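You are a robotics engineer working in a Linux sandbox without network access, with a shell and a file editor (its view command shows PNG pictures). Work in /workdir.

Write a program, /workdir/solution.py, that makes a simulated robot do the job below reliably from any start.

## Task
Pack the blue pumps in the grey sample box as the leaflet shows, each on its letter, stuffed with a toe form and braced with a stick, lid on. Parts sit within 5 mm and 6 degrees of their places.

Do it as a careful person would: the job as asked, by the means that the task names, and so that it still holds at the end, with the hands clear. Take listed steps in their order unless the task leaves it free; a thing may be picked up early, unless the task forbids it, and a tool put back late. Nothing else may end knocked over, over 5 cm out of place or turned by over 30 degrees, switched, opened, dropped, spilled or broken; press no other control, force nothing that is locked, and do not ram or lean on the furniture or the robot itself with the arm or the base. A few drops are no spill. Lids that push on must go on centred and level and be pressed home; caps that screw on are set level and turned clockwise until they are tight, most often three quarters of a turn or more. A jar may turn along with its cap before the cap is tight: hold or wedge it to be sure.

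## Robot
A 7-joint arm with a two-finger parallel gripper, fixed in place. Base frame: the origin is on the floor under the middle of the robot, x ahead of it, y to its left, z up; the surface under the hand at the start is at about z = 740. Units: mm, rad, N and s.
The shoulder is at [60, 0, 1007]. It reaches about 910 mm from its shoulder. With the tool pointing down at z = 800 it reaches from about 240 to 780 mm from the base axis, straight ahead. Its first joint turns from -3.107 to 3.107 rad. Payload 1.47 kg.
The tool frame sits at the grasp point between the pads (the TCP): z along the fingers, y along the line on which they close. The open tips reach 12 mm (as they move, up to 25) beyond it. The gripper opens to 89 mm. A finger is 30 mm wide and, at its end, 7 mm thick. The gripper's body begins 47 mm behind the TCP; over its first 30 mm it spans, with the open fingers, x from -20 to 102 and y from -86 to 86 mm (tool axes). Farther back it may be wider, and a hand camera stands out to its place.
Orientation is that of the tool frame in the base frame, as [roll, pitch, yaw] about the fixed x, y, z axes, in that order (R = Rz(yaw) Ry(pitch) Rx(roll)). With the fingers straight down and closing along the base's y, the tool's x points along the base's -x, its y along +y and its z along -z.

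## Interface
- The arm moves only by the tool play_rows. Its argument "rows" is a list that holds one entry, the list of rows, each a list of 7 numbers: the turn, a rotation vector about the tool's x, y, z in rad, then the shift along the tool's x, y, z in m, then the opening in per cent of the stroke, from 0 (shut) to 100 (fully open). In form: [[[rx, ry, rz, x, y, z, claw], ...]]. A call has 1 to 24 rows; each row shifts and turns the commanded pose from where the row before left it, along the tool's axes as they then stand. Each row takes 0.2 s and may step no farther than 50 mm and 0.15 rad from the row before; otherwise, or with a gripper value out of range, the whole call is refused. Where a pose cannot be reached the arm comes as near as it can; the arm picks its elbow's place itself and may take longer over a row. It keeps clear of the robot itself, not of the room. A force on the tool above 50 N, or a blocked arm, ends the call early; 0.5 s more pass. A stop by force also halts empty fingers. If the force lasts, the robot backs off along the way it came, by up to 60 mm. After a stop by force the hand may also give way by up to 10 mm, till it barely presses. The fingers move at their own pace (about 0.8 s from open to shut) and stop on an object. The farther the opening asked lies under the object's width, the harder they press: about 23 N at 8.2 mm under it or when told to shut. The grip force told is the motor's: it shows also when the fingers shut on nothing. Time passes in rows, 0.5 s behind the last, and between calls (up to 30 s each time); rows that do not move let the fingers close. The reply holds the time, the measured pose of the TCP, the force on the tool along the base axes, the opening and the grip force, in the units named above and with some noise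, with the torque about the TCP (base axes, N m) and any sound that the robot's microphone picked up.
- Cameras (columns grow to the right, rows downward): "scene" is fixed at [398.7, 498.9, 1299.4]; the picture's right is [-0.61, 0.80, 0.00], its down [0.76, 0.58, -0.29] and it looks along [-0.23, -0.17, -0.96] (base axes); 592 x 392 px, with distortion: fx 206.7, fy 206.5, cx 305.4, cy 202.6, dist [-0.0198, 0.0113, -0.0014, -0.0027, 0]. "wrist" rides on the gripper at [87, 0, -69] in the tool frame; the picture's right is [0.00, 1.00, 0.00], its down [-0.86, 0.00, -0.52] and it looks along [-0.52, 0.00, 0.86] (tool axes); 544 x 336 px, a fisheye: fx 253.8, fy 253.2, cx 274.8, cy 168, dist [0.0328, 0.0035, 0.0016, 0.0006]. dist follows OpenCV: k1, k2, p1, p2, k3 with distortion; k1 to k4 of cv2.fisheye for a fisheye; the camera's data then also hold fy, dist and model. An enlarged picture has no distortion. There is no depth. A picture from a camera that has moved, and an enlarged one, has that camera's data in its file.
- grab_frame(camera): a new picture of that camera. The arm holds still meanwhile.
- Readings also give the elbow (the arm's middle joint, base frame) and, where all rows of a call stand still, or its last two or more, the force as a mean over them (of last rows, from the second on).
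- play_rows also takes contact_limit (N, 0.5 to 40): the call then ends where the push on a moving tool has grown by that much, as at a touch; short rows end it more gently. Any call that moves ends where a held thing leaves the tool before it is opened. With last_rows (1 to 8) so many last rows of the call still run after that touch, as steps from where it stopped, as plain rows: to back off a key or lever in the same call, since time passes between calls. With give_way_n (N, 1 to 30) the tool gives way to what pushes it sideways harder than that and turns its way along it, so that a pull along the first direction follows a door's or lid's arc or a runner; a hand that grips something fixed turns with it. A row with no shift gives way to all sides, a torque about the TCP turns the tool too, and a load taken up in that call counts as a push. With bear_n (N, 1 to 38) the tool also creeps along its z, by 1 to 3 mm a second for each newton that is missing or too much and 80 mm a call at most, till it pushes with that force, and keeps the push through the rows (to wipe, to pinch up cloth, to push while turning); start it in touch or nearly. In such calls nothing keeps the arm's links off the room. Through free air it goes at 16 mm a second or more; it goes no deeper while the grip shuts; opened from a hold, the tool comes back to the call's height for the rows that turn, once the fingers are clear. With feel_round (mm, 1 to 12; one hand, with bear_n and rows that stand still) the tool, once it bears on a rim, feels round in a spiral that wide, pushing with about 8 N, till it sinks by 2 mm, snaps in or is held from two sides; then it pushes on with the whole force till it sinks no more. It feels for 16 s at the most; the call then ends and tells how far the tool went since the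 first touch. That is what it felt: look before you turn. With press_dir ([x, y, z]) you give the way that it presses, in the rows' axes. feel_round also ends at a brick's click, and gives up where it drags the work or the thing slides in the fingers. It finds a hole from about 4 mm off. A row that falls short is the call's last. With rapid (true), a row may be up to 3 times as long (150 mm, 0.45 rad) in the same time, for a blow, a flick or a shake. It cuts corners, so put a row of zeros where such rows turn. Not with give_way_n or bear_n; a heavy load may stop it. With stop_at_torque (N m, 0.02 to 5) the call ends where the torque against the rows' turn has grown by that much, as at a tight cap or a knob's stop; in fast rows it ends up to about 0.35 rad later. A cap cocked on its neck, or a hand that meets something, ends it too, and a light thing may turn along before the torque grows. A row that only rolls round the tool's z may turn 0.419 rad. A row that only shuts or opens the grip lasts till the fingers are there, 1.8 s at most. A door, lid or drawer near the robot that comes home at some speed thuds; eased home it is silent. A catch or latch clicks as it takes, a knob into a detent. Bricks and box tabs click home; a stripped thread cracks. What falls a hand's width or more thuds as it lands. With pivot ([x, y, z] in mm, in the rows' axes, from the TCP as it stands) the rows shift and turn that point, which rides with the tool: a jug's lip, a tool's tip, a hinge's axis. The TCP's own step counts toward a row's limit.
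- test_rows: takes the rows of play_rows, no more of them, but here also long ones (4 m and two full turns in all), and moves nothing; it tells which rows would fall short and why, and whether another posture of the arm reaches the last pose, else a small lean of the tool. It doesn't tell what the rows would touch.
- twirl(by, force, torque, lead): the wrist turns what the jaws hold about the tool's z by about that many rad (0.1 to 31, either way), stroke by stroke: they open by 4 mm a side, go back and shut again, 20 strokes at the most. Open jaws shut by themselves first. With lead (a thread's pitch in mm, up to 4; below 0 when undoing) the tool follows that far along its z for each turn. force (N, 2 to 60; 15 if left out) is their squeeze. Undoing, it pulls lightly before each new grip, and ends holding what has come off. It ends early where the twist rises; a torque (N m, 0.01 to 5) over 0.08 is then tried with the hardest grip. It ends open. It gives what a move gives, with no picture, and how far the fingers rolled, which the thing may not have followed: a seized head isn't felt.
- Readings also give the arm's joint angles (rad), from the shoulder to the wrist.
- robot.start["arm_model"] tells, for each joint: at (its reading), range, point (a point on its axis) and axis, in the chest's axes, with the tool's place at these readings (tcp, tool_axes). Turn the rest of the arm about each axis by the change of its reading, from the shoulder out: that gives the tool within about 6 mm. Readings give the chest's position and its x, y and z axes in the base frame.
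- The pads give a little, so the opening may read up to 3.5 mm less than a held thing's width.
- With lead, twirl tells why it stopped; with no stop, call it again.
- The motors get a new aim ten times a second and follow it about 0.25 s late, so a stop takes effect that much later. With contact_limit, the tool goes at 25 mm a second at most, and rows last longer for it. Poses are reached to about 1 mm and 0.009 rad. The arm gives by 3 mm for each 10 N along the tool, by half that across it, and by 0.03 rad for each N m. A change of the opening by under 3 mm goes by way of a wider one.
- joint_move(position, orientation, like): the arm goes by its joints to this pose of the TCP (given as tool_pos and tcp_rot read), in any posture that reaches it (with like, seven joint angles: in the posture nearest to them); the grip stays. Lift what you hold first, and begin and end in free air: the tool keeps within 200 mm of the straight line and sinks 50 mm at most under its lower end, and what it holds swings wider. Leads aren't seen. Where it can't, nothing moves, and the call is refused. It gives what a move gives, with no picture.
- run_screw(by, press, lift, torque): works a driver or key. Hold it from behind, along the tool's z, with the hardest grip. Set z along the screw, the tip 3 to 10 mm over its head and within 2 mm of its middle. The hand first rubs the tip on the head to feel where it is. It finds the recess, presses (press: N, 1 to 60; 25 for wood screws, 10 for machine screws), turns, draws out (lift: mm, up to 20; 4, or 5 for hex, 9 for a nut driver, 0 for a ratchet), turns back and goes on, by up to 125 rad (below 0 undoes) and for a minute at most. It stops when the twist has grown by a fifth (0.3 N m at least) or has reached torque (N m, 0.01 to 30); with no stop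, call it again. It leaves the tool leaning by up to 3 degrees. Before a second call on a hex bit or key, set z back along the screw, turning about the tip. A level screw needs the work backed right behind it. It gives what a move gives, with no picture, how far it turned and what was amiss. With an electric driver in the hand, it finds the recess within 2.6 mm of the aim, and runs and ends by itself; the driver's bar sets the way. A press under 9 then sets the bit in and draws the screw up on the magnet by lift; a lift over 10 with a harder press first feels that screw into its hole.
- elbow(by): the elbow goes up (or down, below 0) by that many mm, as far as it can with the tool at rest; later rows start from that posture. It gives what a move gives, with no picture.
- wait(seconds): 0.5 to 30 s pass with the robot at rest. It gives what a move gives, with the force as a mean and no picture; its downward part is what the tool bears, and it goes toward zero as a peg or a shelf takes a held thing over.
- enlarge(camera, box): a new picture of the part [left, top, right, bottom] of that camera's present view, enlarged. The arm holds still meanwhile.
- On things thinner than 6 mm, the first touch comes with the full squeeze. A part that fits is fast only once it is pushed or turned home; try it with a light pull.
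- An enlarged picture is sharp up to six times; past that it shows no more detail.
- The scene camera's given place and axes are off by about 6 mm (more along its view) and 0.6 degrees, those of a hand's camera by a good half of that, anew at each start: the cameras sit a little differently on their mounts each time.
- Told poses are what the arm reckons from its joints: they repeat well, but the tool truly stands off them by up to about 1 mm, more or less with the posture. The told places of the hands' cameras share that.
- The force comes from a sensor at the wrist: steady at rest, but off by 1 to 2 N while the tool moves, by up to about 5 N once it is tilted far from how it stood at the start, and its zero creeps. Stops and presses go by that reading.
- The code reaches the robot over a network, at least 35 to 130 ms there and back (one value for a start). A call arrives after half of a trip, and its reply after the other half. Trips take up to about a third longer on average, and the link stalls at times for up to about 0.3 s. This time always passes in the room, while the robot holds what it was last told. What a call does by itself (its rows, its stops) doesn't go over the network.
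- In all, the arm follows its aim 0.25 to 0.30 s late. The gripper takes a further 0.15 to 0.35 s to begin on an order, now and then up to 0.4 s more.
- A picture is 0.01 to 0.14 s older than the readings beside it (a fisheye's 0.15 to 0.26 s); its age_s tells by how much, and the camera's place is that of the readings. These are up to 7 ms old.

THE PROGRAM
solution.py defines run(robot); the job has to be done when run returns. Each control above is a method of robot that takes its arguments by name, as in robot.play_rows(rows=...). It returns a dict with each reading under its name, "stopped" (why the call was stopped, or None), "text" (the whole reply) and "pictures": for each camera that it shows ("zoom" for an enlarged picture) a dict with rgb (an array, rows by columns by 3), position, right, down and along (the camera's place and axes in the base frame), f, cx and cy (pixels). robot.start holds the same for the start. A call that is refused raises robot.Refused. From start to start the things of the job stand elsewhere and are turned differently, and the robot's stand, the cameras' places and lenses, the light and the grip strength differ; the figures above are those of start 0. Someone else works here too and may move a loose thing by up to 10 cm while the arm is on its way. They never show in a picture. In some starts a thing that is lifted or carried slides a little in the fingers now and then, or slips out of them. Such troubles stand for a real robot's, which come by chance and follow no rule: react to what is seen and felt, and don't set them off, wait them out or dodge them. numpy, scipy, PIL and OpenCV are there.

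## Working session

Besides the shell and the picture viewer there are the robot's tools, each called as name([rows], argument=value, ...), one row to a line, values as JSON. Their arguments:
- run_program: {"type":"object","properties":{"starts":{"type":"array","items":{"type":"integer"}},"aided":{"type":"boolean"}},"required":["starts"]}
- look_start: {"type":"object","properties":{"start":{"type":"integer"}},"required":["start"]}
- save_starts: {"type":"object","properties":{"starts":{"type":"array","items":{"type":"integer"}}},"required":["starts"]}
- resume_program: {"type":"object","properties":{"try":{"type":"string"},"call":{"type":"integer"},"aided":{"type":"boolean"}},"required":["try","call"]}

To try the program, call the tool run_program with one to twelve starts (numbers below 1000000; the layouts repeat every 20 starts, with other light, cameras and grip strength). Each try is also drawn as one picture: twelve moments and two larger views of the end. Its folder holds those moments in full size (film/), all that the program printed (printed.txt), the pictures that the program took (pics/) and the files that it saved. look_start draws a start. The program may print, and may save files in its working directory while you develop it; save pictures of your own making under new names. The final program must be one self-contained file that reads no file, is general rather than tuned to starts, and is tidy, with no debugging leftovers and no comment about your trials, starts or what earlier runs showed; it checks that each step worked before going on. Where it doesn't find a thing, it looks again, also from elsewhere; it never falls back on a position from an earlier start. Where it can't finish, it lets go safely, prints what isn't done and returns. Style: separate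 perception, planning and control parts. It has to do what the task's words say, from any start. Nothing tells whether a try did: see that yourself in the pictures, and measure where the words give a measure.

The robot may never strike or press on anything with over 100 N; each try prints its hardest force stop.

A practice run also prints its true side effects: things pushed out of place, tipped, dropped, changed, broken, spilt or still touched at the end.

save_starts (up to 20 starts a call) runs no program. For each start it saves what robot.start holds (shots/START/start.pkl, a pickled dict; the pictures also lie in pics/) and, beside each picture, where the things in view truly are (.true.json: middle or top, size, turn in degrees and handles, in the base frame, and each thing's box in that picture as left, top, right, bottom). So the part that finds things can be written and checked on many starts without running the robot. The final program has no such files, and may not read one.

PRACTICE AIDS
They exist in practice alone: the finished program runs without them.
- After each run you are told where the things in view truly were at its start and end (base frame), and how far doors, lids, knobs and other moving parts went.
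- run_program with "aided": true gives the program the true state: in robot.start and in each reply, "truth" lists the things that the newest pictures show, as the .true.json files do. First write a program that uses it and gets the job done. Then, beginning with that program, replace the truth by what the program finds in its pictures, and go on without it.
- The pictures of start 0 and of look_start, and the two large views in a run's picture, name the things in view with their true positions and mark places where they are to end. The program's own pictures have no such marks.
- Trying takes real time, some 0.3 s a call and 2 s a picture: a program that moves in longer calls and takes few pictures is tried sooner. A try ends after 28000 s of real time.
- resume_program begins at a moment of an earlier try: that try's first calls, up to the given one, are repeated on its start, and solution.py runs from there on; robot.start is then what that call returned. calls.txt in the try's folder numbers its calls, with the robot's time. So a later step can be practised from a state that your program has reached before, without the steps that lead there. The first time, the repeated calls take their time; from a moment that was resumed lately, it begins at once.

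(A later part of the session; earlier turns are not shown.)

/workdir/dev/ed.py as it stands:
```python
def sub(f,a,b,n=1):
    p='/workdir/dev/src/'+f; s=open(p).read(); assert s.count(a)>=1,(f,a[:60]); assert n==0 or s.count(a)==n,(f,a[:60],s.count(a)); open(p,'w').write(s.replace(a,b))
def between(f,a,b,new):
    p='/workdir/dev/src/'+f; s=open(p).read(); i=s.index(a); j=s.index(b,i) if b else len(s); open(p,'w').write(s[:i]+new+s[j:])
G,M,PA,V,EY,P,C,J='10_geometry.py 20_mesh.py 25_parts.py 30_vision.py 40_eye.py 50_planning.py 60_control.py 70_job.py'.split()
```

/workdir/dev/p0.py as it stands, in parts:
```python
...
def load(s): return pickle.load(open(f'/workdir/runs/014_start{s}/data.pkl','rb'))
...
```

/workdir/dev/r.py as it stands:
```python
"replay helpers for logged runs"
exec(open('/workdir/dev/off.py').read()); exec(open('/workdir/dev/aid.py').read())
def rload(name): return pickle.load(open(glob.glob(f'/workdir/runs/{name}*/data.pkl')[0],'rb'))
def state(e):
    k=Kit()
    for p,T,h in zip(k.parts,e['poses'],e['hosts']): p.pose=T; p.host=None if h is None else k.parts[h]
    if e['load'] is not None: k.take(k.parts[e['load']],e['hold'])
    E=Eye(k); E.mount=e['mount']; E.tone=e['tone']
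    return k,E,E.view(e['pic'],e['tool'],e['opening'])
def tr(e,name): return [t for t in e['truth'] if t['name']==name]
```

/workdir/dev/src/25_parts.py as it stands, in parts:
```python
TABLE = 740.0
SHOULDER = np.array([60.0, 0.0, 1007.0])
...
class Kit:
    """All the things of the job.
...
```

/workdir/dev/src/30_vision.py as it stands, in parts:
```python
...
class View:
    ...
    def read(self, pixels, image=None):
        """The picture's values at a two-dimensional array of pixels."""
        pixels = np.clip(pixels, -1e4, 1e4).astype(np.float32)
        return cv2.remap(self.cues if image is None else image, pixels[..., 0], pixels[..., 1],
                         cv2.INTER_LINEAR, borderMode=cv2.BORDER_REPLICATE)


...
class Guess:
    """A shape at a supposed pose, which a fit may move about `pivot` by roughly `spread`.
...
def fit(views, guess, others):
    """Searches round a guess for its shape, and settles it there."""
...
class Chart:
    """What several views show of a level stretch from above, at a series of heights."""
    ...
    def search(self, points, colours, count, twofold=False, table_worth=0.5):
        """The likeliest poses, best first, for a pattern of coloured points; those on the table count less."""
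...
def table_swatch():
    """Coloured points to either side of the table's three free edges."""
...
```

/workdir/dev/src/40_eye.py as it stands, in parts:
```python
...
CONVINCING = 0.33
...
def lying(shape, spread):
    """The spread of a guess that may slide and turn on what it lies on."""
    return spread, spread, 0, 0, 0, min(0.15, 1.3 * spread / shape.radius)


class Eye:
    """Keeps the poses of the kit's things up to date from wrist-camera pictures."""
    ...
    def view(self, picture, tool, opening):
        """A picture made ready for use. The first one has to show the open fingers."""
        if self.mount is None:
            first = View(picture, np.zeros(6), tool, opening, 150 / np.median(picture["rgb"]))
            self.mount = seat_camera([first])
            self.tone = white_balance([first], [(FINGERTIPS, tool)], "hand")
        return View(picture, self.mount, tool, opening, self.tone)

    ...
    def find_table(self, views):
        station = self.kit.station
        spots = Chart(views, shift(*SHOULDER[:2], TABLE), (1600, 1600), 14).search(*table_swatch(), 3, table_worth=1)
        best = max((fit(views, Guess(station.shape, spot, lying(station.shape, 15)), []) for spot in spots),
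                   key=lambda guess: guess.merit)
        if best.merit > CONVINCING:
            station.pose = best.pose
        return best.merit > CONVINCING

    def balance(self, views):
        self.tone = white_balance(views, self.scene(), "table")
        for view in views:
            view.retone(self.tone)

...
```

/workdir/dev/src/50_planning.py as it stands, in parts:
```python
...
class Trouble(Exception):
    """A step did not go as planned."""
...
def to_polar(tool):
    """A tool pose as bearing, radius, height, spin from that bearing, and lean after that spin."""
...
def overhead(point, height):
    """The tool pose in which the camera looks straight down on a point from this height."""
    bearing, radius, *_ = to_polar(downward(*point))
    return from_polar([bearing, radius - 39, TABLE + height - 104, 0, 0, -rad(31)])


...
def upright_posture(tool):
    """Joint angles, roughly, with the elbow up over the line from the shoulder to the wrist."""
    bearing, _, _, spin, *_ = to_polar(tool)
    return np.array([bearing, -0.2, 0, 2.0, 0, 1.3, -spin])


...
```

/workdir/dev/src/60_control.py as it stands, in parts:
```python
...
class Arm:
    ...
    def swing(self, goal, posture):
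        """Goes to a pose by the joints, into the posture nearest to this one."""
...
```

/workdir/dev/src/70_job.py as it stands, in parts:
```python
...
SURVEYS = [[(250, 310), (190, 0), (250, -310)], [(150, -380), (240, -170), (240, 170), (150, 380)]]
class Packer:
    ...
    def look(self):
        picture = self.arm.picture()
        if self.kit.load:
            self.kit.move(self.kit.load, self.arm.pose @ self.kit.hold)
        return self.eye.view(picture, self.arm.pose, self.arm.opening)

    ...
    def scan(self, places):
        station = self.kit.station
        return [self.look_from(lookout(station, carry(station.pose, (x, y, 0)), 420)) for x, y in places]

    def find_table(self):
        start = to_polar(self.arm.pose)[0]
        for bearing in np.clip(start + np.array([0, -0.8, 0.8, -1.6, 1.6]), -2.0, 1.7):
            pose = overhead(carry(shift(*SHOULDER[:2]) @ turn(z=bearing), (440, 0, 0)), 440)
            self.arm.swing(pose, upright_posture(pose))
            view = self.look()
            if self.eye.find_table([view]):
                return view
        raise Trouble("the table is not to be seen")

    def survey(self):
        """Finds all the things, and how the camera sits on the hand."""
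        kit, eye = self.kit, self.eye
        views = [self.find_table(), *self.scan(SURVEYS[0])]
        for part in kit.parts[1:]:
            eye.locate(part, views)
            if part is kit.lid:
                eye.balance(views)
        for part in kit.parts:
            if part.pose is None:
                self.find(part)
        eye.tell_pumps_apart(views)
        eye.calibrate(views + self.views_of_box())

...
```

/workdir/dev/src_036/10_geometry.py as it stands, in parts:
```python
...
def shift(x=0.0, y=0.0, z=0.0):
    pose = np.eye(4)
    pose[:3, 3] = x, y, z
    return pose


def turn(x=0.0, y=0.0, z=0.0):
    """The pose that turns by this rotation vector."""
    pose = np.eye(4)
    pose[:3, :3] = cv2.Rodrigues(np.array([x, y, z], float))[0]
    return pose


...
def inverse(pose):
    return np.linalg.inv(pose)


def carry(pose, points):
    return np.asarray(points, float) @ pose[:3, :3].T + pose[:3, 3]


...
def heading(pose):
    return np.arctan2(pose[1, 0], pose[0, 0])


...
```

```bash
cd /workdir && export OMP_NUM_THREADS=1 OPENBLAS_NUM_THREADS=1 && cat > /tmp/e.py <<'E'
exec(open('dev/ed.py').read())
sub(EY,'''        best = max((fit(views, Guess(station.shape, spot, lying(station.shape, 15)), []) for spot in spots),''',
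'''        spots += [spots[0] @ shift(depth) for depth in (-135, -90, -45, 45, 90)]
        best = max((fit(views, Guess(station.shape, spot, lying(station.shape, 15)), []) for spot in spots),''')
between(J,'    def find_table(self):','    def survey(self):','''    def find_table(self):
        """Looks to either side until the table's edges show; returns the views."""
        start, views = to_polar(self.arm.pose)[0], []
        for bearing in np.clip(start + np.array([0, -0.4, 0.4, -0.8, 0.8, -1.4, 1.4]), -2.0, 1.7):
            pose = overhead(carry(shift(*SHOULDER[:2]) @ turn(z=bearing), (440, 0, 0)), 440)
            with contextlib.suppress(Trouble):
                self.arm.swing(pose, upright_posture(pose))
                views.append(self.look())
                if self.eye.find_table(views):
                    return views
        raise Trouble("the table is not to be seen")

''')
sub(J,"views = [self.find_table(), *self.scan(SURVEYS[0])]","views = self.find_table() + self.scan(SURVEYS[0])")
E
cat dev/ed.py; python3 /tmp/e.py && sed -n '/def find_table/,/def survey/p' dev/src/70_job.py && cat > /tmp/t.py <<'E'
exec(open('/workdir/dev/r.py').read())
for f in sorted(glob.glob('/workdir/runs/0[2-9]*/data.pkl')):
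    if f<'/workdir/runs/026': continue
    n=int(f.split('start')[1].split('/')[0])
    if n%20 not in (11,9,5,10,15,18,19): continue
    D=pickle.load(open(f,'rb'))
    if not D or D[0]['n']>3: continue
    e=D[0]
    k=Kit(); E=Eye(k); V=[E.view(e['pic'],e['tool'],e['opening'])]
    r=E.find_table(V); p=k.station.pose
    print(f[14:26],r, f'{p[0,3]:.0f},{p[1,3]:.0f},{np.degrees(heading(p)):.1f}' if r else '', end=' ; ')
E
python3 /tmp/t.py; cat runs/050_start133/log.txt | sed -n '/FETCH lid/,$p' | cut -c1-170
```

```text
def sub(f,a,b,n=1):
    p='/workdir/dev/src/'+f; s=open(p).read(); assert s.count(a)>=1,(f,a[:60]); assert n==0 or s.count(a)==n,(f,a[:60],s.count(a)); open(p,'w').write(s.replace(a,b))
def between(f,a,b,new):
    p='/workdir/dev/src/'+f; s=open(p).read(); i=s.index(a); j=s.index(b,i) if b else len(s); open(p,'w').write(s[:i]+new+s[j:])
G,M,PA,V,EY,P,C,J='10_geometry.py 20_mesh.py 25_parts.py 30_vision.py 40_eye.py 50_planning.py 60_control.py 70_job.py'.split()
    def find_table(self):
        """Looks to either side until the table's edges show; returns the views."""
        start, views = to_polar(self.arm.pose)[0], []
        for bearing in np.clip(start + np.array([0, -0.4, 0.4, -0.8, 0.8, -1.4, 1.4]), -2.0, 1.7):
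            pose = overhead(carry(shift(*SHOULDER[:2]) @ turn(z=bearing), (440, 0, 0)), 440)
            with contextlib.suppress(Trouble):
                self.arm.swing(pose, upright_posture(pose))
                views.append(self.look())
                if self.eye.find_table(views):
                    return views
        raise Trouble("the table is not to be seen")

    def survey(self):
026_start49/ True 303,97,0.6 ; 026_start50/ True 212,212,44.9 ; 026_start51/ True 201,101,0.2 ; 027_start69/ True 300,99,0.2 ; 027_start70/ True 214,210,45.1 ; 027_start71/ False  ; 030_start71/ False  ; 031_start75/ True 213,208,45.1 ; 031_start78/ True 211,210,45.1 ; 031_start79/ True 296,-4,0.2 ; 032_start75/ True 212,208,45.2 ; 032_start78/ True 211,210,45.1 ; 032_start79/ True 296,-4,0.2 ; 033_start78/ True 211,210,45.1 ; 036_start89/ True 301,100,-0.1 ; 036_start90/ True 211,212,45.1 ; 036_start91/ True 199,100,-0.2 ; 036_start95/ True 213,210,44.9 ; 038_start90/ True 211,212,45.1 ; 039_start98/ True 212,211,44.8 ; 039_start99/ True 298,0,0.0 ; 042_start105 True 211,213,45.0 ; 042_start109 True 298,97,0.1 ; 042_start110 True 211,210,44.9 ; 042_start111 True 200,105,0.0 ; 049_start115 True 212,214,44.9 ; 049_start118 True 212,210,45.1 ; 049_start119 True 299,1,-0.1 ; 049_start125 True 214,213,44.6 ; 050_start115 True 213,212,45.0 ; 050_start129 True 300,98,0.3 ; 050_start130 True 214,210,45.1 ; 050_start131 True 198,103,-0.1 ; 050_start135 True 214,213,45.0 ; [603|282] FETCH lid
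[612|286]   #69 locat lid OK m0.76 n184 c0.95 (0.8,0.5,0.0,0.3|t0/0) 
[624|293]   q [ 89  43  63 127 -92 130  65] r 430
[624|294]   #70 locat lid OK m0.72 n204 c0.86 (0.8,1.3,0.0,0.3|t0/0) 
[633|297]   #71 still lid OK m0.67 n70 c0.23 (0.8,1.3,0.0,0.3|t0/0) fit(-1.7,2.0,0.0,-0.4|t0/0)
[637|299]   shut 31.9
[646|302] DELIVER lid
[646|303]   #72 refit lid OK m0.86 n144 c0.20 (0.1,-2.0,1.6,0.2|t1/0) dh [-0.   1.3  1.4] [-0.5 -0.   0. ]
[658|308]   #73 refit lid OK m0.73 n149 c0.80 (0.8,0.4,5.9,-0.2|t9/11) dh [1.4 4.4 2.5] [-1.6  0.   0.1]
[658|308]   #73 still box OK m0.47 n235 c0.33 (0.1,0.1,0.0,0.2|t0/0) fit(2.6,-4.7,0.0,-0.4|t0/0)
[659|310]   #74 refit lid OK m0.74 n149 c0.77 (3.1,0.6,10.7,0.1|t9/12) dh [-0.1  4.9  1.3] [-1.5 -0.   0.1]
[659|310]   #74 still box OK m0.52 n217 c0.28 (0.1,0.1,0.0,0.2|t0/0) fit(2.8,-4.7,0.0,-0.4|t0/0)
[661|311]   SLIDE lid [-0.4  3.3 -0. ] at [206.  -7. 147.] tilt 12
[661|311]   STOP row 5: the force on the tool changed by as much F [ 0.4 -0.8  1.2] w 31.9
[662|312] PRINT Once more: the lid does not go in.
[664|313]   short 0.9 0.021 q [ 84  60  11  54 -58 129  52]
[664|313] DELIVER lid
[664|314]   #75 refit lid OK m0.72 n148 c0.70 (1.3,0.7,5.3,-0.4|t12/13) dh [ 0.2 -1.4  0. ] [ 0.2 -0.  -0.4]
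[670|318]   #76 refit lid OK m0.72 n150 c0.75 (2.1,1.3,6.7,-0.5|t10/12) dh [-0.3  1.9  0.7] [-0.8 -0.   0.3]
[670|318]   #76 still box OK m0.55 n237 c0.35 (0.1,0.1,0.0,0.2|t0/0) fit(3.1,-3.9,0.0,-0.1|t0/0)
[672|320]   #77 refit lid OK m0.73 n151 c0.76 (2.7,1.0,9.9,-0.1|t9/12) dh [ 0.4  3.1 -0.2] [-0.8 -0.  -0. ]
[672|320]   #77 still box OK m0.53 n224 c0.26 (0.1,0.1,0.0,0.2|t0/0) fit(2.5,-3.8,0.0,-0.1|t0/0)
[675|321]   SLIDE lid [ 2.5  5.5 -0.7] at [209.  -7. 138.] tilt 12
[675|321]   STOP row 9: the force on the tool changed by as much F [ 1.  -1.6  0.6] w 32.5
[676|322]   SLIDE lid [-0.6 -4.2 -0.2] at [209.  -4. 143.] tilt 14
[676|322] PRINT Once more: the lid does not go in.
[678|323]   SLIDE lid [-0.6 -2.9  0.6] at [210.  -3. 152.] tilt 14
[678|323] DELIVER lid
[678|324]   #78 refit lid OK m0.73 n148 c0.67 (4.1,-0.6,12.1,-0.2|t10/14) dh [-0.1  1.1  0.8] [-0.6 -0.  -0. ]
[683|328]   #79 refit lid OK m0.73 n149 c0.68 (4.4,-1.2,14.3,-1.3|t10/14) dh [0.  1.9 0. ] [-0.6 -0.   0.2]
[683|328]   #79 still box OK m0.55 n165 c0.29 (5.9,-0.8,0.0,1.2|t0/0) fit(2.7,-4.4,0.0,0.2|t0/0)
[685|330]   #80 refit lid OK m0.71 n148 c0.66 (5.2,-1.5,15.9,-0.3|t10/15) dh [-0.2  2.4  0.4] [-0.9 -0.  -0.1]
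[685|330]   #80 still box OK m0.54 n163 c0.24 (5.9,-0.8,0.0,1.2|t0/0) fit(2.4,-4.4,0.0,0.2|t0/0)
[688|331]   STOP row 11: the force on the tool changed by as muc F [0.2 0.1 0.6] w 31.9
[689|332]   short 0.7 0.021 q [ 83  57  11  58 -54 125  53]
[689|332] PRINT Once more: the lid does not go in.
[691|333]   SLIDE lid [-0.1 -4.7  0.5] at [212.  -3. 147.] tilt 18
[691|333] PUT_BACK 
[705|338]   q [  79   47   67  131 -101  131   63] r 445
[727|344] FETCH lid
[732|348]   q [ 87  45  65 128 -94 132  65] r 430
[732|349]   #81 locat lid OK m0.69 n205 c0.85 (-0.9,-2.1,0.0,-0.4|t0/0) 
[741|352]   #82 still lid OK m0.60 n70 c0.20 (-0.9,-2.1,0.0,-0.4|t0/0) fit(2.4,-2.4,0.0,-1.0|t0/0)
[746|354]   shut 31.9
[755|357] DELIVER lid
[755|358]   #83 refit lid OK m0.85 n146 c0.20 (0.4,-2.0,0.7,-0.7|t0/0) dh [ 1.4 -0.5  2.3] [ 0.2  0.  -0.2]
[761|360]   SLIDE lid [ -1.6 -10.9   0.5] at [118. -10. 177.] tilt 14
[766|363]   #84 refit lid OK m0.72 n148 c0.67 (1.2,0.5,10.1,0.1|t11/14) dh [ 0.2 -1.   1.8] [0.3 0.  0.2]
[766|363]   #84 still box FAIL m0.32 n180 c0.28 (11.8,-3.2,0.0,1.2|t0/0) fit(9.2,-0.9,0.0,-0.5|t0/0)
[773|367]   #85 locat box OK m0.53 n252 c0.30 (0.4,-0.9,0.0,-0.4|t0/0) 
[773|367] PRINT Once more: the box is not where it was.
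[773|367] DELIVER lid
[773|368]   #86 refit lid OK m0.83 n149 c0.51 (1.2,0.6,8.8,0.2|t11/14) dh [ 0.  -2.  -0.3] [0.6 0.  0. ]
[778|371]   #87 refit lid OK m0.71 n149 c0.75 (2.0,-0.0,9.1,-0.7|t10/13) dh [-0.1  1.4  0.9] [-0.3  0.   0.2]
[778|371]   #87 still box OK m0.51 n250 c0.29 (0.4,-0.9,0.0,-0.4|t0/0) fit(3.0,-4.4,0.0,-0.5|t0/0)
[780|373]   #88 refit lid OK m0.70 n150 c0.79 (2.2,-0.1,8.1,-0.3|t10/12) dh [ 0.1 -0.2  0.5] [0. 0. 0.]
[780|373]   #88 still box OK m0.49 n175 c0.31 (0.4,-0.9,0.0,-0.4|t0/0) fit(2.7,-4.2,0.0,-0.7|t0/0)
[784|374]   SLIDE lid [-2.   6.2  0.5] at [213.   4. 123.] tilt 12
[789|376]   SLIDE lid [ 0.2 -3.5  1. ] at [215.  10. 103.] tilt 9
[793|378] PRESS_LID lid
[799|382]   #89 find_ lid OK m0.90 n209 c0.94 (-1.8,-0.1,-1.6,0.1|t5/5) 
[799|382] NUDGE_LID 
[812|386]   MOVED sample box lid [ -5.   6. -15.] tilt 0
[820|391]   #90 find_ lid OK m0.91 n204 c0.95 (0.5,-0.4,-1.0,0.3|t0/0) 
[832|395]   STOP row 15: the force on the tool changed by as muc F [-0.3  0.6  0.3] w 0.0
[835|397]   STOP row 4: the held thing left the tool; the comman F [-0.2 -0.4  0.4] w 4.1
[837|398] END cpu 63
```

```bash
cd /workdir && export OMP_NUM_THREADS=1 OPENBLAS_NUM_THREADS=1 && cat > /tmp/t.py <<'E'
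exec(open('/workdir/dev/r.py').read())
for name in ('030_start71','042_start111','050_start131'):
  D=rload(name); print([e['n'] for e in D[:4]])
  for m in (1,2):
    if len(D)<m: continue
    k=Kit(); E=Eye(k); V=[E.view(e['pic'],e['tool'],e['opening']) for e in D[:m]]
    st=k.station
    spots = Chart(V, shift(*SHOULDER[:2], TABLE), (1600, 1600), 14).search(*table_swatch(), 3, table_worth=1)
    spots += [spots[0] @ shift(depth) for depth in (-135, -90, -45, 45, 90)]
    G=[fit(V, Guess(st.shape, spot, lying(st.shape, 15)), []) for spot in spots]
    print(name,m,np.round(E.tone,2),' | '.join(f'{g.pose[0,3]:.0f},{g.pose[1,3]:.0f},{np.degrees(heading(g.pose)):.1f} m{g.merit:.2f}' for g in G))
E
python3 /tmp/t.py; cat dev/src/50_planning.py
```

```text
[2, 4, 8, 11]
030_start71 1 [1.4 1.3 1.2] 565,101,-179.8 m0.30 | 282,101,0.1 m0.27 | 527,105,-2.2 m0.10 | 690,102,-179.7 m0.23 | 670,102,-179.8 m0.23 | 628,102,-179.7 m0.20 | 565,101,-179.8 m0.30 | 482,101,-179.8 m0.24
030_start71 2 [1.4 1.3 1.2] 196,98,-0.1 m0.37 | 565,96,179.7 m0.25 | 534,110,-6.5 m0.09 | 50,100,-0.4 m0.19 | 116,99,-0.3 m0.16 | 152,99,-0.3 m0.19 | 196,98,-0.1 m0.37 | 282,98,-0.3 m0.20
[2, 4, 8, 11]
042_start111 1 [1.  1.  0.9] 279,106,-0.3 m0.26 | 541,113,-6.6 m0.12 | 611,106,-179.3 m0.23 | 108,103,0.2 m0.16 | 200,105,0.0 m0.53 | 200,105,0.0 m0.53 | 280,105,-0.1 m0.26 | 334,104,0.4 m0.20
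042_start111 2 [1.  1.  0.9] 201,100,0.0 m0.44 | 540,113,-6.1 m0.13 | 578,99,179.7 m0.16 | 52,102,-0.3 m0.11 | 109,102,-0.3 m0.11 | 160,102,-0.4 m0.14 | 201,104,0.1 m0.43 | 257,100,0.0 m0.18
[2]
050_start131 1 [1.2 1.2 1.2] 293,102,-0.0 m0.27 | 536,115,-6.5 m0.11 | 567,102,180.0 m0.26 | 161,102,0.1 m0.25 | 198,103,-0.1 m0.48 | 198,103,-0.1 m0.48 | 295,102,-0.1 m0.26 | 354,102,-0.0 m0.19
# ======================================================================================
# Planning
# ======================================================================================

DOWN = turn(x=np.pi)
ARM_LENGTH, WRIST_BACK, WRIST_SIDE = 648.0, 247.0, 76.0
SPIN_LIMIT = rad(168)
SAFE_HEIGHT = TABLE + BOX_HEIGHT + 18
WIDE_BERTH = 25.0
TOUCH_OPENING = 4.0
RETREAT, DRAG_STANDOFF, PINCH_ROOM = 28.0, 36.0, 18.0
UNFIT = 100.0
DITHER = [(0, 0), (0, 0), (1.5, 1.5), (-1.5, -1.5), (1.5, -1.5), (-1.5, 1.5)]
# The stand's plate, the arm's foot, and the mast on the plate.
ROBOT_SOLIDS = [(-135, 165, -130, 215, 0, TABLE), (-15, 135, -75, 75, 0, 1100), (-127, -77, 143, 193, 0, 1600)]
MAST = np.array([-102.0, 168.0])


class Trouble(Exception):
    """A step did not go as planned."""


def downward(x=0.0, y=0.0, z=0.0, spin=0.0):
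    """The tool pointing down, with its camera standing out toward the direction `spin`."""
    return shift(x, y, z) @ turn(z=spin) @ DOWN


def to_polar(tool):
    """A tool pose as bearing, radius, height, spin from that bearing, and lean after that spin."""
    offset = tool[:3, 3] - SHOULDER
    bearing = np.arctan2(offset[1], offset[0])
    local = turn(z=-bearing) @ tool
    lean = unit(np.cross(-UP, local[:3, 2])) * (np.pi - tilt(local))
    spin = heading(turn(*-lean) @ local)
    return np.array([bearing, np.hypot(*offset[:2]), tool[2, 3], spin, *carry(turn(z=-spin), lean)[:2]])


def from_polar(polar):
    bearing, radius, height, spin, *lean = polar
    return (shift(*SHOULDER[:2]) @ turn(z=bearing) @ shift(radius, 0, height)
            @ turn(z=spin) @ turn(*lean) @ DOWN)


def overhead(point, height):
    """The tool pose in which the camera looks straight down on a point from this height."""
    bearing, radius, *_ = to_polar(downward(*point))
    return from_polar([bearing, radius - 39, TABLE + height - 104, 0, 0, -rad(31)])


def lookout(station, point, height):
    """A pose over the free part of the table from which the camera has a good view of a point."""
    x, y, _ = carry(inverse(station.pose), point)
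    return overhead(carry(station.pose, (np.clip(x, 60, 250), np.clip(y, -380, 380), 0)), height)


def spare_reach(tool):
    """By how much the arm is longer than it has to be for this pose."""
    back = carry(inverse(tool), SHOULDER) + WRIST_BACK * UP
    return ARM_LENGTH - np.hypot(np.hypot(*back[:2]) - WRIST_SIDE, back[2])


def strain(tool):
    """Zero for a pose that the arm takes with ease, and more the nearer it is to its limits."""
    _, radius, _, spin, *_ = to_polar(tool)
    past_mast = np.linalg.norm(carry(tool, -WRIST_BACK * UP)[:2] - MAST)
    return (max(0, 14 - spare_reach(tool)) + max(0, 190 - radius) + max(0, 185 - past_mast) / 3
            + max(0, np.degrees(abs(spin) - SPIN_LIMIT)))


def upright_posture(tool):
    """Joint angles, roughly, with the elbow up over the line from the shoulder to the wrist."""
    bearing, _, _, spin, *_ = to_polar(tool)
    return np.array([bearing, -0.2, 0, 2.0, 0, 1.3, -spin])


def unwinding_pose(goal):
    """On the way to a far goal, the pose in which the shoulder can spin with the tool nearly at rest."""
    bearing, radius, _, spin, *_ = to_polar(goal)
    far = radius > 540 and goal[2, 2] < -0.3
    return from_polar([bearing, 495, TABLE + 240, spin, 0, 0]) if far else None


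def levelling_postures(station):
    """Joint angles that lay the tool level at the table's left, the elbow passing ahead of the mast."""
    postures = rad(np.linspace((-40, 0, 90, 115, -20, 60, 10), (28, 48, 82, 128, -113, 133, 44), 3))
    postures[:, 0] += heading(station.pose)
    return postures


@functools.lru_cache(64)
def hand(opening):
    return Solids.within(hand_bounds(opening))


def room(parts):
    """The blocks that the hand and its load have to keep clear of."""
    return sum((part.solids.at(part.pose) for part in parts), Solids.within(ROBOT_SOLIDS))


def straight(start, goal, step=15.0):
    """Poses along the straight way, the goal included."""
    distance, angle = gap(start, goal)
    count = max(1, int(np.ceil(max(distance / step, angle / 0.1))))
    return [blend(start, goal, (k + 1) / count) for k in range(count)]


def sweep(start, goal):
    """Poses along a way round the robot on which the wrist stays within its range."""
    a, b = to_polar(start), to_polar(goal)
    span = np.abs(b - a)
    count = max(1, int(np.ceil(max(gap(start, goal)[0] / 36, (span[0] + np.linalg.norm(span[3:])) / 0.14))))
    return [from_polar(a + (b - a) * (k + 1) / count) for k in range(count)]


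def route(station, body, start, goal, sag):
    """A sweep whose ends have straight ways to the two poses.

    It stays well clear of the furniture, and of loose things wherever they may have been moved,
    even if the load sags by `sag` in the fingers.
    """
    layer = Solids.within([-40, TABLE_DEPTH, -900, 900, 0, BOX_HEIGHT + 10 + sag - WIDE_BERTH])
    fixed = room([station]) + layer.at(station.pose)

    def ends(pose):
        needed = min(WIDE_BERTH, fixed.clearance(body, [pose])) - 1
        for offset in itertools.product((0, -90, -180, -280), (0, 90, -90), (0, 26, 60, 106, 130)):
            end = shift(*station.pose[:3, :3] @ offset) @ pose
            leg = straight(pose, end)
            if (max(map(strain, leg)) <= strain(pose) + 4 and fixed.clearance(body, [end]) >= WIDE_BERTH
                    and fixed.clearance(body, leg) >= needed):
                yield np.linalg.norm(offset), end

    pairs = sorted(itertools.product(ends(start), ends(goal)), key=lambda pair: pair[0][0] + pair[1][0])
    for (_, first), (_, last) in pairs:
        way = sweep(first, last)
        if min(map(spare_reach, way)) > 3 and fixed.clearance(body, way) >= WIDE_BERTH - 1:
            return [first, *way]
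    raise Trouble("there is no clear way")


def aloft(body, pose):
    """The pose, raised until the hand and its load are at the travelling height."""
    return raised(pose, max(0, SAFE_HEIGHT - body.at(pose).lowest()))


def way_out(obstacles, body, first):
    """Poses that lead from close work up to the travelling height, and how clear they stay."""
    enough = min(8, obstacles.clearance(body, [first]) - 1)
    options = []
    for distance, bearing in [(0, 0), *itertools.product((35, 70, 110), np.arange(8) * np.pi / 4)]:
        aside = shift(distance * np.cos(bearing), distance * np.sin(bearing)) @ first
        way = [first, aside, aloft(body, aside)]
        margin = obstacles.clearance(body, straight(first, aside) + straight(aside, way[2]))
        margin = min(margin, 12 - strain(aside), 12 - strain(way[2]))
        if margin >= enough:
            return way, margin
        options.append((margin - distance / 30, len(options), way, margin))
    return max(options)[2:]


def awkwardness(obstacles, body, poses):
    """Zero for roomy poses within easy reach, and UNFIT or more for those that cannot be taken."""
    clearance, effort = obstacles.clearance(body, poses), max(map(strain, poses))
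    return max(0, 12 - clearance) + effort + UNFIT * (clearance < 3 or effort > 8)


def about(point, rotation):
    """The pose that turns about an axis through this point."""
    return shift(*point) @ rotation @ shift(*np.negative(point))


class Task:
    """How a part is gripped, and how it gets to its seat in the part that takes it, its host.

    `grips` are (cost, tool pose in the part's frame).  `lead_in` lists the part's poses in the
    host's frame, from the one at which it is last looked at to the one at which it is let go.
    `openings` are those before the grip, in it and after it.  The lead-in ends at a push of `push`,
    and may end `slack` short.  A part that cannot be gripped where it lies is dragged by one of its
    `handholds` (x, y, height of the tips, direction, width) or, failing that, by one of its `tops`.
    On a rounded top the fingers have to `overreach`, so that they bear on the far slope.
    """

    def __init__(self, part, host, seat, grips, openings, lead_in):
        self.part, self.host, self.seat, self.grips = part, host, seat, grips
        self.opening, self.width, self.release = openings
        self.lead_in = lead_in
        self.turns = [(0, symmetry) for symmetry in part.symmetries]
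        self.standoff, self.postures, self.guides = 32, [], [host]
        self.push, self.slack, self.graze, self.tolerance = 3, 5, 0, 4.2
        self.handholds, self.tops, self.overreach = [], [], 0
        self.hold, self.misses = None, 0

    def fills(self, opening):
        """Whether shut fingers that stand this far apart can have the part between them."""
        return max(0.5 * self.width, self.width - 4) < opening < self.width + 2.5

    def needs_new_grip(self, hold):
        """Whether the part has slid in the fingers, or missed its seat so often that the grip is in doubt."""
        pads = shift(z=12)
        distance, angle = gap(pads, hold @ inverse(self.hold) @ pads)
        return self.misses == 3 or self.misses < 2 and (distance > 8 or angle > rad(12))

    def aim(self):
        return self.host.pose

    def tool_path(self, hold):
        """The tool's poses along the lead-in, a little to another side after each miss."""
        aim = self.aim() @ shift(*DITHER[self.misses % len(DITHER)])
        return [aim @ pose @ inverse(hold) for pose in self.lead_in]

    def lead_out(self, tool):
        """The tool's poses after it has let go."""
        return [tool @ shift(z=-RETREAT)]

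    def in_place(self):
        """Whether the part is on its seat, with a margin for the error of seeing it."""
        seat = self.host.pose @ self.seat
        off = inverse(seat) @ self.part.nearest(self.part.pose, seat)
        angle = np.arccos(min(off[0, 0], 1)) if self.part.name == "stick" else gap(np.eye(4), off)[1]
        return np.linalg.norm(off[:3, 3]) < self.tolerance and angle < rad(5.2)


def divider_task(kit):
    """The divider passes the box's rim over the pockets, and only then moves back into the bay."""
    grips = [(cost, symmetry @ downward(x, 0, z)) for symmetry in kit.divider.symmetries
             for cost, x, z in ((0, 50, 72), (3, 50, 82), (5, 85, 82))]
    seat = shift(BAY_MIDDLE, 0, CARD)
    lead_in = [shift(x, 0, z) @ seat for x, z in ((9, 74), (-1, 68), (0, 45), (0, -0.5))]
    task = Task(kit.divider, kit.box, seat, grips, (17, 2.6, 14), lead_in)
    task.slack = 8
    task.handholds = [(x, 0, 57, 0, 2.6) for x in (-100, -50, 0, 50, 100)]
    return task


def pump_task(kit, pump, side):
    """A pump is pinched by that wall of its heel cup which will face the divider."""
    seat = shift(BAY_MIDDLE, side * SHOE_LANE, CARD) @ turn(z=np.pi * (side < 0))
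    grips = [(cost, downward(-68, -26.3, 69.4, rad(spin))) for cost, spin in ((0, 6), (8, 186))]
    task = Task(pump, kit.box, seat, grips, (24, 5.7, 9), [seat @ shift(0, 1, z) for z in (14, -0.5)])
    task.handholds = [(-72, 26.5, 45, 0, 6), (-72, -26.5, 45, 0, 6), (-92, 0, 42, 0, 59), (50, -5 * side, 4, 0, 68)]
    return task


def form_task(form, pump, side):
    """A form is held by its fork and slid down the insole, rolled so that the hand clears the box."""
    y, angle = -4.3 * side, rad(5 if side > 0 else 8)
    roll = about((10, 0, 0), turn(z=-0.4 * angle)) @ about((0, 0, 12), turn(x=angle))
    grips = [(cost + lean / 3, about((-12.5, 0, 23), turn(y=rad(lean))) @ downward(-28, 0, 47.9, spin))
             for cost, spin in ((0, np.pi), (8, 0)) for lean in (0, 10, 20)]
    lead_in = [shift(x, y, z) @ about((-11, 0, 0), turn(y=rad(dive))) @ roll
               for x, z, dive in ((12, 27, 6), (28, 20, 7), (43, 13.5, 4), (55, 9.3, 0))]
    task = Task(form, pump, shift(53, y, 5.5), grips, (29, 18, 23), lead_in)
    task.handholds = [(0.7, 0, 3.5, 90, 61.5), (-24, 0, 14, 0, 18)]
    task.tops, task.overreach = [(4, 0, 20), (9, 0, 19)], 14
    task.push, task.slack = 5, 6.5
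    return task


class Bracing(Task):
    """A stick comes down ahead of its seat, to pass the heel cup's rim, and drops into the fork."""

    def __init__(self, stick, form, pump, side):
        seat = shift(39.5, -4.3 * side, 26) @ turn(y=rad(9)) @ shift(-75)
        lead_in = [shift(x, 0, z) @ seat @ turn(x=rad(10)) for x, z in ((6, 17), (0, 10), (0, 0))]
        grips = [(0, downward(24, 0, 19.7)), (1, downward(20, 0, 19.7)), (6, downward(22, 0, 22.2))]
        super().__init__(stick, pump, seat, grips, (20, 7, 13), lead_in)
        self.turns = [(abs(roll) / 10, flip @ turn(x=rad(roll)))
                      for flip in stick.symmetries for roll in range(-30, 31, 6)]
        self.guides, self.slack, self.graze = [pump, form], 8, 2.5
        self.handholds = [(x, 0, -2.6, 0, 7) for x in (-60, 0, 60)]

    def aim(self):
        """The pump's frame, turned about the stick's rear end so that the stick points at the fork."""
        pump, form = self.guides
        rear, fork = carry(self.seat, (-75, 0, 0)), carry(inverse(pump.pose) @ form.pose, (-20, 0, 25))
        return pump.pose @ about(rear, turn(z=np.clip((fork - rear)[1] / 140, -0.05, 0.05)))


def pocket_task(kit, part, side, tips, drop):
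    """A thing for a pocket is held by its ends, with the finger tips `tips` mm over its foot."""
    length, width, height = part.shape.high - part.shape.low
    seat = shift(POCKET_X, side * POCKET_Y, POCKET_FLOOR) @ turn(z=np.pi / 2)
    grips = [(abs(lean) / 3, shift(z=tips + 15.5 * abs(np.sin(rad(lean)))) @ turn(x=rad(lean))
              @ downward(0, 0, finger_reach(length), spin))
             for spin in (np.pi / 2, -np.pi / 2) for lean in (0, 10, -10, 20, -20) if abs(lean) <= 2 * tips]
    task = Task(part, kit.box, seat, grips, (length + 14, length, length + 6), [raised(seat, 18), raised(seat, drop)])
    task.handholds = [(0, 0, 4, 90, length), *((x, 0, 4, 0, width) for x in (-14, 0, 14))]
    task.tops, task.tolerance = [(x, 0, height) for x in (-14, 0, 14)], 5
    return task


class Closing(Task):
    """The lid is held by one end and hooked over the box's far end, one corner after the other."""

    def __init__(self, kit):
        def tilted(ahead, above, roll=0, swerve=0):
            end = LID_LENGTH / 2 - CARD
            return (shift(ahead - end, 0, BOX_HEIGHT + above) @ turn(z=swerve / LID_LENGTH)
                    @ turn(y=rad(9)) @ turn(x=rad(roll)) @ shift(end))

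        pinch = shift(z=-finger_reach(LID_HEIGHT))
        grips = [(abs(skew) / 3, shift(14 - LID_LENGTH / 2, 0, LID_HEIGHT / 2) @ turn(z=rad(skew))
                  @ turn(y=np.pi / 2) @ turn(z=np.pi / 2) @ pinch) for skew in range(-12, 17, 4)]
        lead_in = [tilted(8, 68, 5, -8), tilted(8, 46.5, 5, -8), tilted(8, 46.5, 5, 3.5), tilted(8, 38, 0, 2),
                   tilted(6, 27), tilted(1.5, 27)]
        seat = shift(z=BOX_HEIGHT + CARD - LID_HEIGHT)
        super().__init__(kit.lid, kit.box, seat, grips, (50, LID_HEIGHT, 50), lead_in)
        self.standoff, self.postures, self.guides = 45, levelling_postures(kit.station), []
        self.tops = [(x, y, LID_HEIGHT) for x, y in ((0, 0), (70, 0), (-70, 0), (0, 50), (0, -50))]

    def lead_out(self, tool):
        """The lower finger slopes down before it is drawn out, or the lid's wall catches on its tip."""
        wall = carry(self.host.pose, (-LID_LENGTH / 2, 0, BOX_HEIGHT + 18))
        sloped = about(wall, turn(*self.host.pose[:3, 1] * rad(20))) @ tool
        return [sloped, sloped @ shift(z=-RETREAT)]


def packing_order(kit):
    """The leaflet's steps. The left pump and the carton go on the box's +y side."""
    sides = (1, -1)
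    return [divider_task(kit),
            *(pump_task(kit, pump, side) for pump, side in zip(kit.pumps, sides)),
            *map(form_task, kit.forms, kit.pumps, sides),
            *map(Bracing, kit.sticks, kit.forms, kit.pumps, sides),
            pocket_task(kit, kit.carton, 1, 13, -0.5), pocket_task(kit, kit.sachet, -1, 8.5, 3.5),
            Closing(kit)]


def seating_cost(kit, task, hold):
    """How awkward it is to bring a part to its seat when it sits in the hand like this."""
    path, body = task.tool_path(hold), hand(task.release)
    path += task.lead_out(path[-1])
    snug = room([kit.box]).clearance(body, path)
    return awkwardness(room([kit.station]), body, path) + max(0, -snug) + UNFIT * (snug < -4)


def rank_grips(kit, task, pose):
    """(cost, tool pose in the part's frame, resulting hold) for a part in this pose, best first."""
    around, body = room(kit.known(task.part)), hand(task.opening)
    options = []
    for (cost, grip), (extra, turned) in itertools.product(task.grips, task.turns):
        tool = pose @ turned @ grip
        cost += extra + awkwardness(around, body, [raised(tool, task.graze), tool @ shift(z=-task.standoff)])
        if cost < UNFIT:
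            options.append((cost + seating_cost(kit, task, inverse(grip)), turned @ grip, inverse(grip)))
    return sorted((option for option in options if option[0] < UNFIT), key=lambda option: option[0])


def plan_pick(kit, task):
    """The grip, the hold and the way down to it, for a part as it lies; None if there is none."""
    around = room(kit.known(task.part))
    for _, grip, hold in rank_grips(kit, task, task.part.pose)[:6]:
        way, margin = way_out(around, hand(task.opening), task.part.pose @ grip @ shift(z=-task.standoff))
        if margin > 2:
            return grip, hold, way[::-1]
    return None


def helpful_slides(kit, task):
    """Shifts across the table after which a part can be gripped, best first."""
    part = task.part
    around, loose = room(kit.known(part)), room(kit.known(part, kit.station))

    def room_along(poses):
        return min(7, loose.clearance(part.solids, poses), around.clearance(part.solids, [raised(p, 8) for p in poses]))

    options, needed = [], room_along([part.pose]) - 1
    for bearing in np.arange(24) * np.pi / 12:
        for distance in range(20, 200, 12):
            slide = shift(*kit.station.pose[:3, :3] @ (distance * np.cos(bearing), distance * np.sin(bearing), 0))
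            x, y, _ = carry(inverse(kit.station.pose) @ slide @ part.pose, part.shape.corners).T
            if (x.mean() < max(45, 0.35 * np.ptp(x)) or np.abs(y).max() > TABLE_SIDE + 4
                    or room_along([slide @ part.pose]) < needed):
                break
            options += [(cost + distance / 25, slide) for cost, *_ in rank_grips(kit, task, slide @ part.pose)[:1]]
    return sorted(options, key=lambda option: option[0])


def plan_nudge(kit, across, stroke):
    """Where the fingers begin and end a push on a lid that rides on the box's rim, and whether from on top.

    The push goes toward the edge that rides, or, with `across` at 1 or -1, along that edge.
    It is made on the lid's side if there is room for that.
    """
    lid, half = kit.lid.pose, np.array([LID_LENGTH, LID_WIDTH]) / 2
    need = 2 * half * lid[2, :2] + carry(inverse(lid), kit.box.pose[:3, 3] + BOX_HEIGHT * UP)[:2]
    rides_twice = lid[2, 3] > TABLE + BOX_HEIGHT - 7 and abs(need[0]) > 2
    uphill = np.sign(need) * np.eye(2)[0 if rides_twice else np.abs(need).argmax()]
    way = across * np.array([-uphill[1], uphill[0]]) if across else uphill
    toward, reach = turn(z=heading(lid) + np.arctan2(way[1], way[0])), finger_reach(TOUCH_OPENING)
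    side = shift(*carry(lid, (*half * (0.6 * abs(across) * uphill - way), LID_HEIGHT - 12))) @ toward
    options = [[side @ downward(x - 15.5, 0, reach, spin) for x in (-12, stroke)] for spin in (0, np.pi)]
    costs = [awkwardness(room([kit.station]), hand(TOUCH_OPENING), poses) for poses in options]
    if min(costs) < 8:
        return *options[np.argmin(costs)], False
    top = shift(*carry(lid, (*0.75 * half * uphill, LID_HEIGHT))) @ downward(0, 0, reach, heading(kit.station.pose))
    return top, shift(*toward[:3, 0] * (stroke + 3)) @ top, True


def leaning(x, y, z, spin, lean, cant, width):
    """The tool with its lowest point at height z, leaning along its fingers' faces and canted across them."""
    tool = (shift(x, y) @ turn(z=rad(spin)) @ turn(y=rad(lean)) @ turn(x=rad(cant))
            @ downward(-10 * np.sign(lean), 0, finger_reach(width)))
    return raised(tool, z - hand(width).at(tool).lowest())


def grasps(task, between):
    """(cost, tool pose in the part's frame, opening) for ways to pinch a part or to bear on it.

    The tool's angles come from a grid, which is shifted by the shares `between` of its steps.
    """
    def grid(*ranges):
        return itertools.product(*(np.add(values, share * values.step) for values, share in zip(ranges, between)))

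    for x, y, z, spin, width in task.handholds:
        tip, inner = finger_reach(width), max(0, width / 2 - 4)
        pads = [Solids.within([-11, 11, side * inner, side * inner, tip - 30, tip - 4.5]) for side in (1, -1)]
        for flip in 0, 180:
            for skew, lean, cant in grid(range(-20, 21, 10), range(-60, 61, 15), range(-21, 22, 7)):
                tool = leaning(x, y, z + abs(cant) / 7, spin + flip + skew, lean, cant, width)
                if all(task.part.solids.clearance(pad, [tool]) < 0 for pad in pads):
                    yield (lean / 20) ** 2 + abs(skew) / 4 + abs(cant) / 3, tool, width + PINCH_ROOM
    for top in task.tops:
        for spin, lean, cant in grid(range(0, 360, 30), range(-63, 64, 9), range(-20, 21, 20)):
            cost = 30 + np.hypot(*top[:2]) / 5 + (abs(lean) + abs(cant)) / 3
            tool = leaning(*top, spin, lean, cant, TOUCH_OPENING)
            yield cost, shift(*task.overreach * tool[:2, 2]) @ tool, TOUCH_OPENING


def clear_grasps(kit, task, between):
    """(cost, tool pose, opening) for those grasps that the hand has room for, best first."""
    part, around, options = task.part, room(kit.known(task.part)), []
    for cost, grasp, opening in grasps(task, between):
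        tool, body, hover = part.pose @ grasp, hand(opening), 2 * (opening == TOUCH_OPENING)
        if strain(tool) < 8 and part.solids.clearance(body, [raised(grasp, 3 + 2.5 * hover)]) > 2:
            way_in = [tool @ shift(z=-DRAG_STANDOFF), raised(tool, task.graze + hover)]
            cost += abs(to_polar(tool)[3]) + awkwardness(around, body, way_in)
            options += [(cost, tool, opening)] * int(cost < UNFIT)
    return sorted(options, key=lambda option: option[0])


def plan_drag(kit, task):
    """The way down, the grasp, its opening and the slide that bring a part out; None if there are none."""
    around, loose = room(kit.known(task.part)), room(kit.known(task.part, kit.station))
    slides, plans = helpful_slides(kit, task), []
    for between in itertools.product((0, -0.5), repeat=3) if slides else ():
        for cost, tool, opening in clear_grasps(kit, task, between)[:12]:
            way, margin = way_out(around, hand(opening), tool @ shift(z=-DRAG_STANDOFF))
            for extra, slide in slides[:12] if margin > 2 else ():
                path = [raised(pose, task.graze) for pose in straight(tool, slide @ tool)]
                extra += sum(awkwardness(things, hand(opening), path) for things in (around, loose))
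                extra += task.overreach * (1 + unit(slide[:3, 3]) @ tool[:3, 2])
                plans += [(cost + extra, way[::-1], tool, opening, slide)] * int(extra < UNFIT)
        if plans:
            return min(plans, key=lambda plan: plan[0])[1:]
    return None


def box_moves(kit):
    """Small moves of the box, least first, after which it stands clear and the lid's seat is in reach."""
    box, closing = kit.box, Closing(kit)
    tool = closing.tool_path(inverse(closing.grips[1][1]))[-1]
    around, outline = room(kit.known(box)), kit.lid.solids.at(closing.seat) + box.solids.at(raised(np.eye(4), 8))
    offsets = [(0, 0), (-15, 0), (-30, 0), (-42, 0), (-30, 30), (-30, -30), (0, 42), (0, -42)]
    for (x, y), angle in sorted(itertools.product(offsets, range(0, 21, 5)), key=lambda m: np.hypot(*m[0]) + 3 * m[1]):
        move = shift(*kit.station.pose[:3, :3] @ (x, y, 0)) @ about(box.pose[:3, 3], turn(z=rad(angle)))
        if (x or angle or y) and strain(move @ tool) == 0 and around.clearance(outline, [move @ box.pose]) > 6:
            yield move


def plan_box_move(kit, task):
    """A pinch on the box's near wall, and a move of the box that makes way for a part; None if none does."""
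    box, start = kit.box, kit.box.pose
    pinch = min((start @ downward(0, 1 - BOX_WIDTH / 2, BOX_HEIGHT + 10, spin) for spin in (0, np.pi)), key=strain)
    for move in box_moves(kit):
        kit.move(box, move @ start)
        helps = plan_pick(kit, task) or len(clear_grasps(kit, task, (0, 0, 0))) > 2 and helpful_slides(kit, task)
        kit.move(box, start)
        if helps:
            return pinch, move
    return None
```

```bash
cd /workdir && export OMP_NUM_THREADS=1 OPENBLAS_NUM_THREADS=1 && cat > /tmp/e.py <<'E'
exec(open('dev/ed.py').read())
between(EY,'    def find_table(self, views):','    def balance(','''    def find_table(self, views):
        """Searches round the robot for a table that faces it; tells whether it was found."""
        station, chart = self.kit.station, Chart(views, shift(*SHOULDER[:2], TABLE), (1600, 1600), 14)
        spots = chart.search(*table_swatch(), 4, table_worth=1)
        spots = [spot for spot in spots if carry(inverse(spot), SHOULDER)[0] < 0]
        spots += [spot @ shift(depth) for spot in spots[:1] for depth in (-135, -90, -45, 45, 90)]
        guesses = [fit(views, Guess(station.shape, spot, lying(station.shape, 15)), []) for spot in spots]
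        for guess in sorted(guesses, key=lambda guess: guess.merit):
            if guess.merit > CONVINCING:
                station.pose = guess.pose
        return station.pose is not None

''')
E
python3 /tmp/e.py; cat > /tmp/t.py <<'E'
exec(open('/workdir/dev/r.py').read())
bad=0;n_=0
for f in sorted(glob.glob('/workdir/runs/0[2-9]*/data.pkl')):
    if f<'/workdir/runs/026': continue
    n=int(f.split('start')[1].split('/')[0])
    D=pickle.load(open(f,'rb'))
    if not D or D[0]['n']>3: continue
    e=D[0]
    k=Kit(); E=Eye(k); V=[E.view(e['pic'],e['tool'],e['opening'])]
    r=E.find_table(V); p=k.station.pose; n_+=1
    ok=r and min(np.hypot(p[0,3]-a,p[1,3]-b)+abs(np.degrees(heading(p))-c)*5 for a,b,c in ((300,0,0),(212,212,45),(300,100,0),(200,100,0)))<12
    if not ok: print(f[14:26],r, f'{p[0,3]:.0f},{p[1,3]:.0f},{np.degrees(heading(p)):.1f}' if r else '')
print(n_)
E
python3 /tmp/t.py; cat dev/src/25_parts.py | sed -n '200,318p'
```

```text
96
        gaps = np.c_[np.abs(t) - a - np.einsum("nij,nj->ni", s, b),
                     np.abs(np.einsum("ni,nij->nj", t, r)) - b - np.einsum("ni,nij->nj", a, s),
                     crossed.reshape(-1, 9)]
        return gaps.max(axis=1).min(initial=40.0)


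SAG = 32.0


class Part:
    """A thing of the job: what it looks like, the room that it takes, and where it is.

    `sag` is how much lower it may come to hang if it slides in the fingers.
    """

    def __init__(self, name, pieces, bounds=None, twofold=False, resting=np.eye(4)):
        self.name, self.shape, self.twofold, self.resting = name, Shape(pieces), twofold, resting
        self.solids = Solids.within(np.c_[self.shape.low, self.shape.high] if bounds is None else bounds)
        self.symmetries = [np.eye(4), HALF_TURN] if twofold else [np.eye(4)]
        self.pose = self.host = self.twin = None
        self.legible, self.sag, self.fallen = np.ones(6), SAG, False

    def nearest(self, pose, other):
        """Of the poses in which the part looks as in `pose`, the one most like `other`."""
        return min((pose @ symmetry for symmetry in self.symmetries), key=lambda p: gap(p, other)[1])


class Kit:
    """All the things of the job.

    `load` is the one in the hand, `hold` its pose there, and `first_hold` that pose as it was gripped.
    """

    def __init__(self):
        x0, x1, y0, y1, z0, z1 = SHELF
        self.station = Part("table", station_pieces(), [
            (0, TABLE_DEPTH, -TABLE_SIDE, TABLE_SIDE, -40, 0), (TABLE_DEPTH - 3, 600, -900, 900, 0, 900),
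            (x0 - 3, x1, y0 - 3, y1 + 3, z0 - 3, z1 + 3),
            (-160, TABLE_DEPTH, TABLE_SIDE + 10, 900, -40, 5), (-160, TABLE_DEPTH, -900, -TABLE_SIDE - 10, -40, 5)])
        self.station.solids += Solids.within([-6, 200, -216, 216, 0, 327]).at(LEAFLET)
        self.box = Part("box", box_pieces(), box_solids())
        self.divider = Part("divider", blocks(DIVIDER_SOLIDS, "kraft", "cut"), DIVIDER_SOLIDS, True)
        mirrored = [(x0, x1, -y1, -y0, z0, z1) for x0, x1, y0, y1, z0, z1 in PUMP_SOLIDS]
        self.pumps = [Part("left pump", pump_pieces(), PUMP_SOLIDS),
                      Part("right pump", moved(pump_pieces(), MIRROR), mirrored)]
        self.forms = [Part("toe form", form_pieces(), FORM_SOLIDS) for _ in range(2)]
        self.rest = Part("stick rest", blocks(REST_SOLIDS, "wood"), REST_SOLIDS, True)
        self.sticks = [Part("stick", stick_pieces(), twofold=True, resting=shift(z=3.5)) for _ in range(2)]
        self.carton = Part("carton", block(-25.6, 25.6, -14.7, 14.7, 0.2, 23.8, "red"), twofold=True)
        self.sachet = Part("sachet", sachet_pieces(), twofold=True)
        self.lid = Part("lid", block(-LID_LENGTH / 2, LID_LENGTH / 2, -LID_WIDTH / 2, LID_WIDTH / 2,
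                                     0, LID_HEIGHT, "charcoal", "slate"), twofold=True)
        # Of the lid in the hand, the camera sees only one end; that tells little but how it sags.
        self.lid.legible = np.array([0.1, 1, 0.15, 1, 0.005, 0.3])
        # A small thing's distance is hard to see, and it only ever slides along the fingers.
        self.carton.legible = self.sachet.legible = np.array([0.03, 1, 1, 1, 0.4, 1])
        # A stick is held off its middle, so it may swing round until it hangs straight down.
        self.sticks[0].sag = self.sticks[1].sag = 0.75 * STICK_LENGTH
        for one, other in (self.pumps, self.forms, self.sticks):
            one.twin, other.twin = other, one
        self.parts = [self.station, self.box, self.lid, self.divider, *self.pumps, self.rest,
                      *self.sticks, self.carton, self.sachet, *self.forms]
        self.load = self.hold = self.first_hold = None

    def take(self, part, hold):
        self.load, self.hold, self.first_hold, part.host = part, hold, hold, None

    def put(self, host, pose):
        self.move(self.load, pose)
        self.load.host, self.load = host, None

    def riders(self, part):
        """The parts that were packed into this one."""
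        packed = [other for other in self.parts if other.host is part]
        return packed + [inner for other in packed for inner in self.riders(other)]

    def known(self, *but):
        """The parts whose place is known, but for some and what is packed into those."""
        left_out = [*but, *(rider for part in but if part for rider in self.riders(part))]
        return [part for part in self.parts if part.pose is not None and part not in left_out]

    def loose(self, *but):
        """The parts that lie on the table, but for some."""
        return [part for part in self.known(self.station, self.load, *but) if not part.host]

    def move(self, part, pose):
        for rider in self.riders(part):
            rider.pose = pose @ inverse(part.pose) @ rider.pose
        part.pose = pose


FULL_OPENING = 88.9


def finger_reach(opening):
    """How far the finger tips reach past the tool's origin."""
    return np.sqrt(55.0 ** 2 - (opening / 2 - 9) ** 2) - 30.0


def hand_bounds(opening):
    """Blocks that hold the fingers, the gripper and last its camera, in the tool's frame."""
    tip, inner = finger_reach(opening), opening / 2
    finger = [(-15.5, 15.5, inner, inner + 7, tip - 39, tip)]
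    for half, thickness, low, high in ((7.5, 14, 11, 41), (12, 19, 41, 46), (14, 26, 46, 52),
                                       (16, 33, 52, 59), (19, 44, 59, 64), (19, 52, 64, tip + 77)):
        finger.append((-half, half, inner, min(inner + thickness, 86), tip - high, tip - low))
    mirrored = [(x0, x1, -y1, -y0, z0, z1) for x0, x1, y0, y1, z0, z1 in finger]
    return finger + mirrored + [(-20, 40, -52, 52, -77, -47), (-40, 40, -60, 60, -150, -77),
                                (-48, 48, -48, 48, -300, -150), (40, 104, -22, 22, -110, -52)]


def fingertip_pieces():
    """The ends of the fully open fingers, which serve to find how the camera sits."""
    x, z = np.array([(-15.5, -26.8), (-15.5, 10.5), (-13.7, 12.2), (13.7, 12.2), (15.5, 10.5), (15.5, -26.8)]).T
    finger = tube([np.c_[x, np.full(6, y), z] for y in (44.9, 51.6)], "hand")
    finger += block(-7.4, 7.4, 51.6, 58.6, -34, 1.3, "hand")
    return finger + moved(finger, MIRROR)
```

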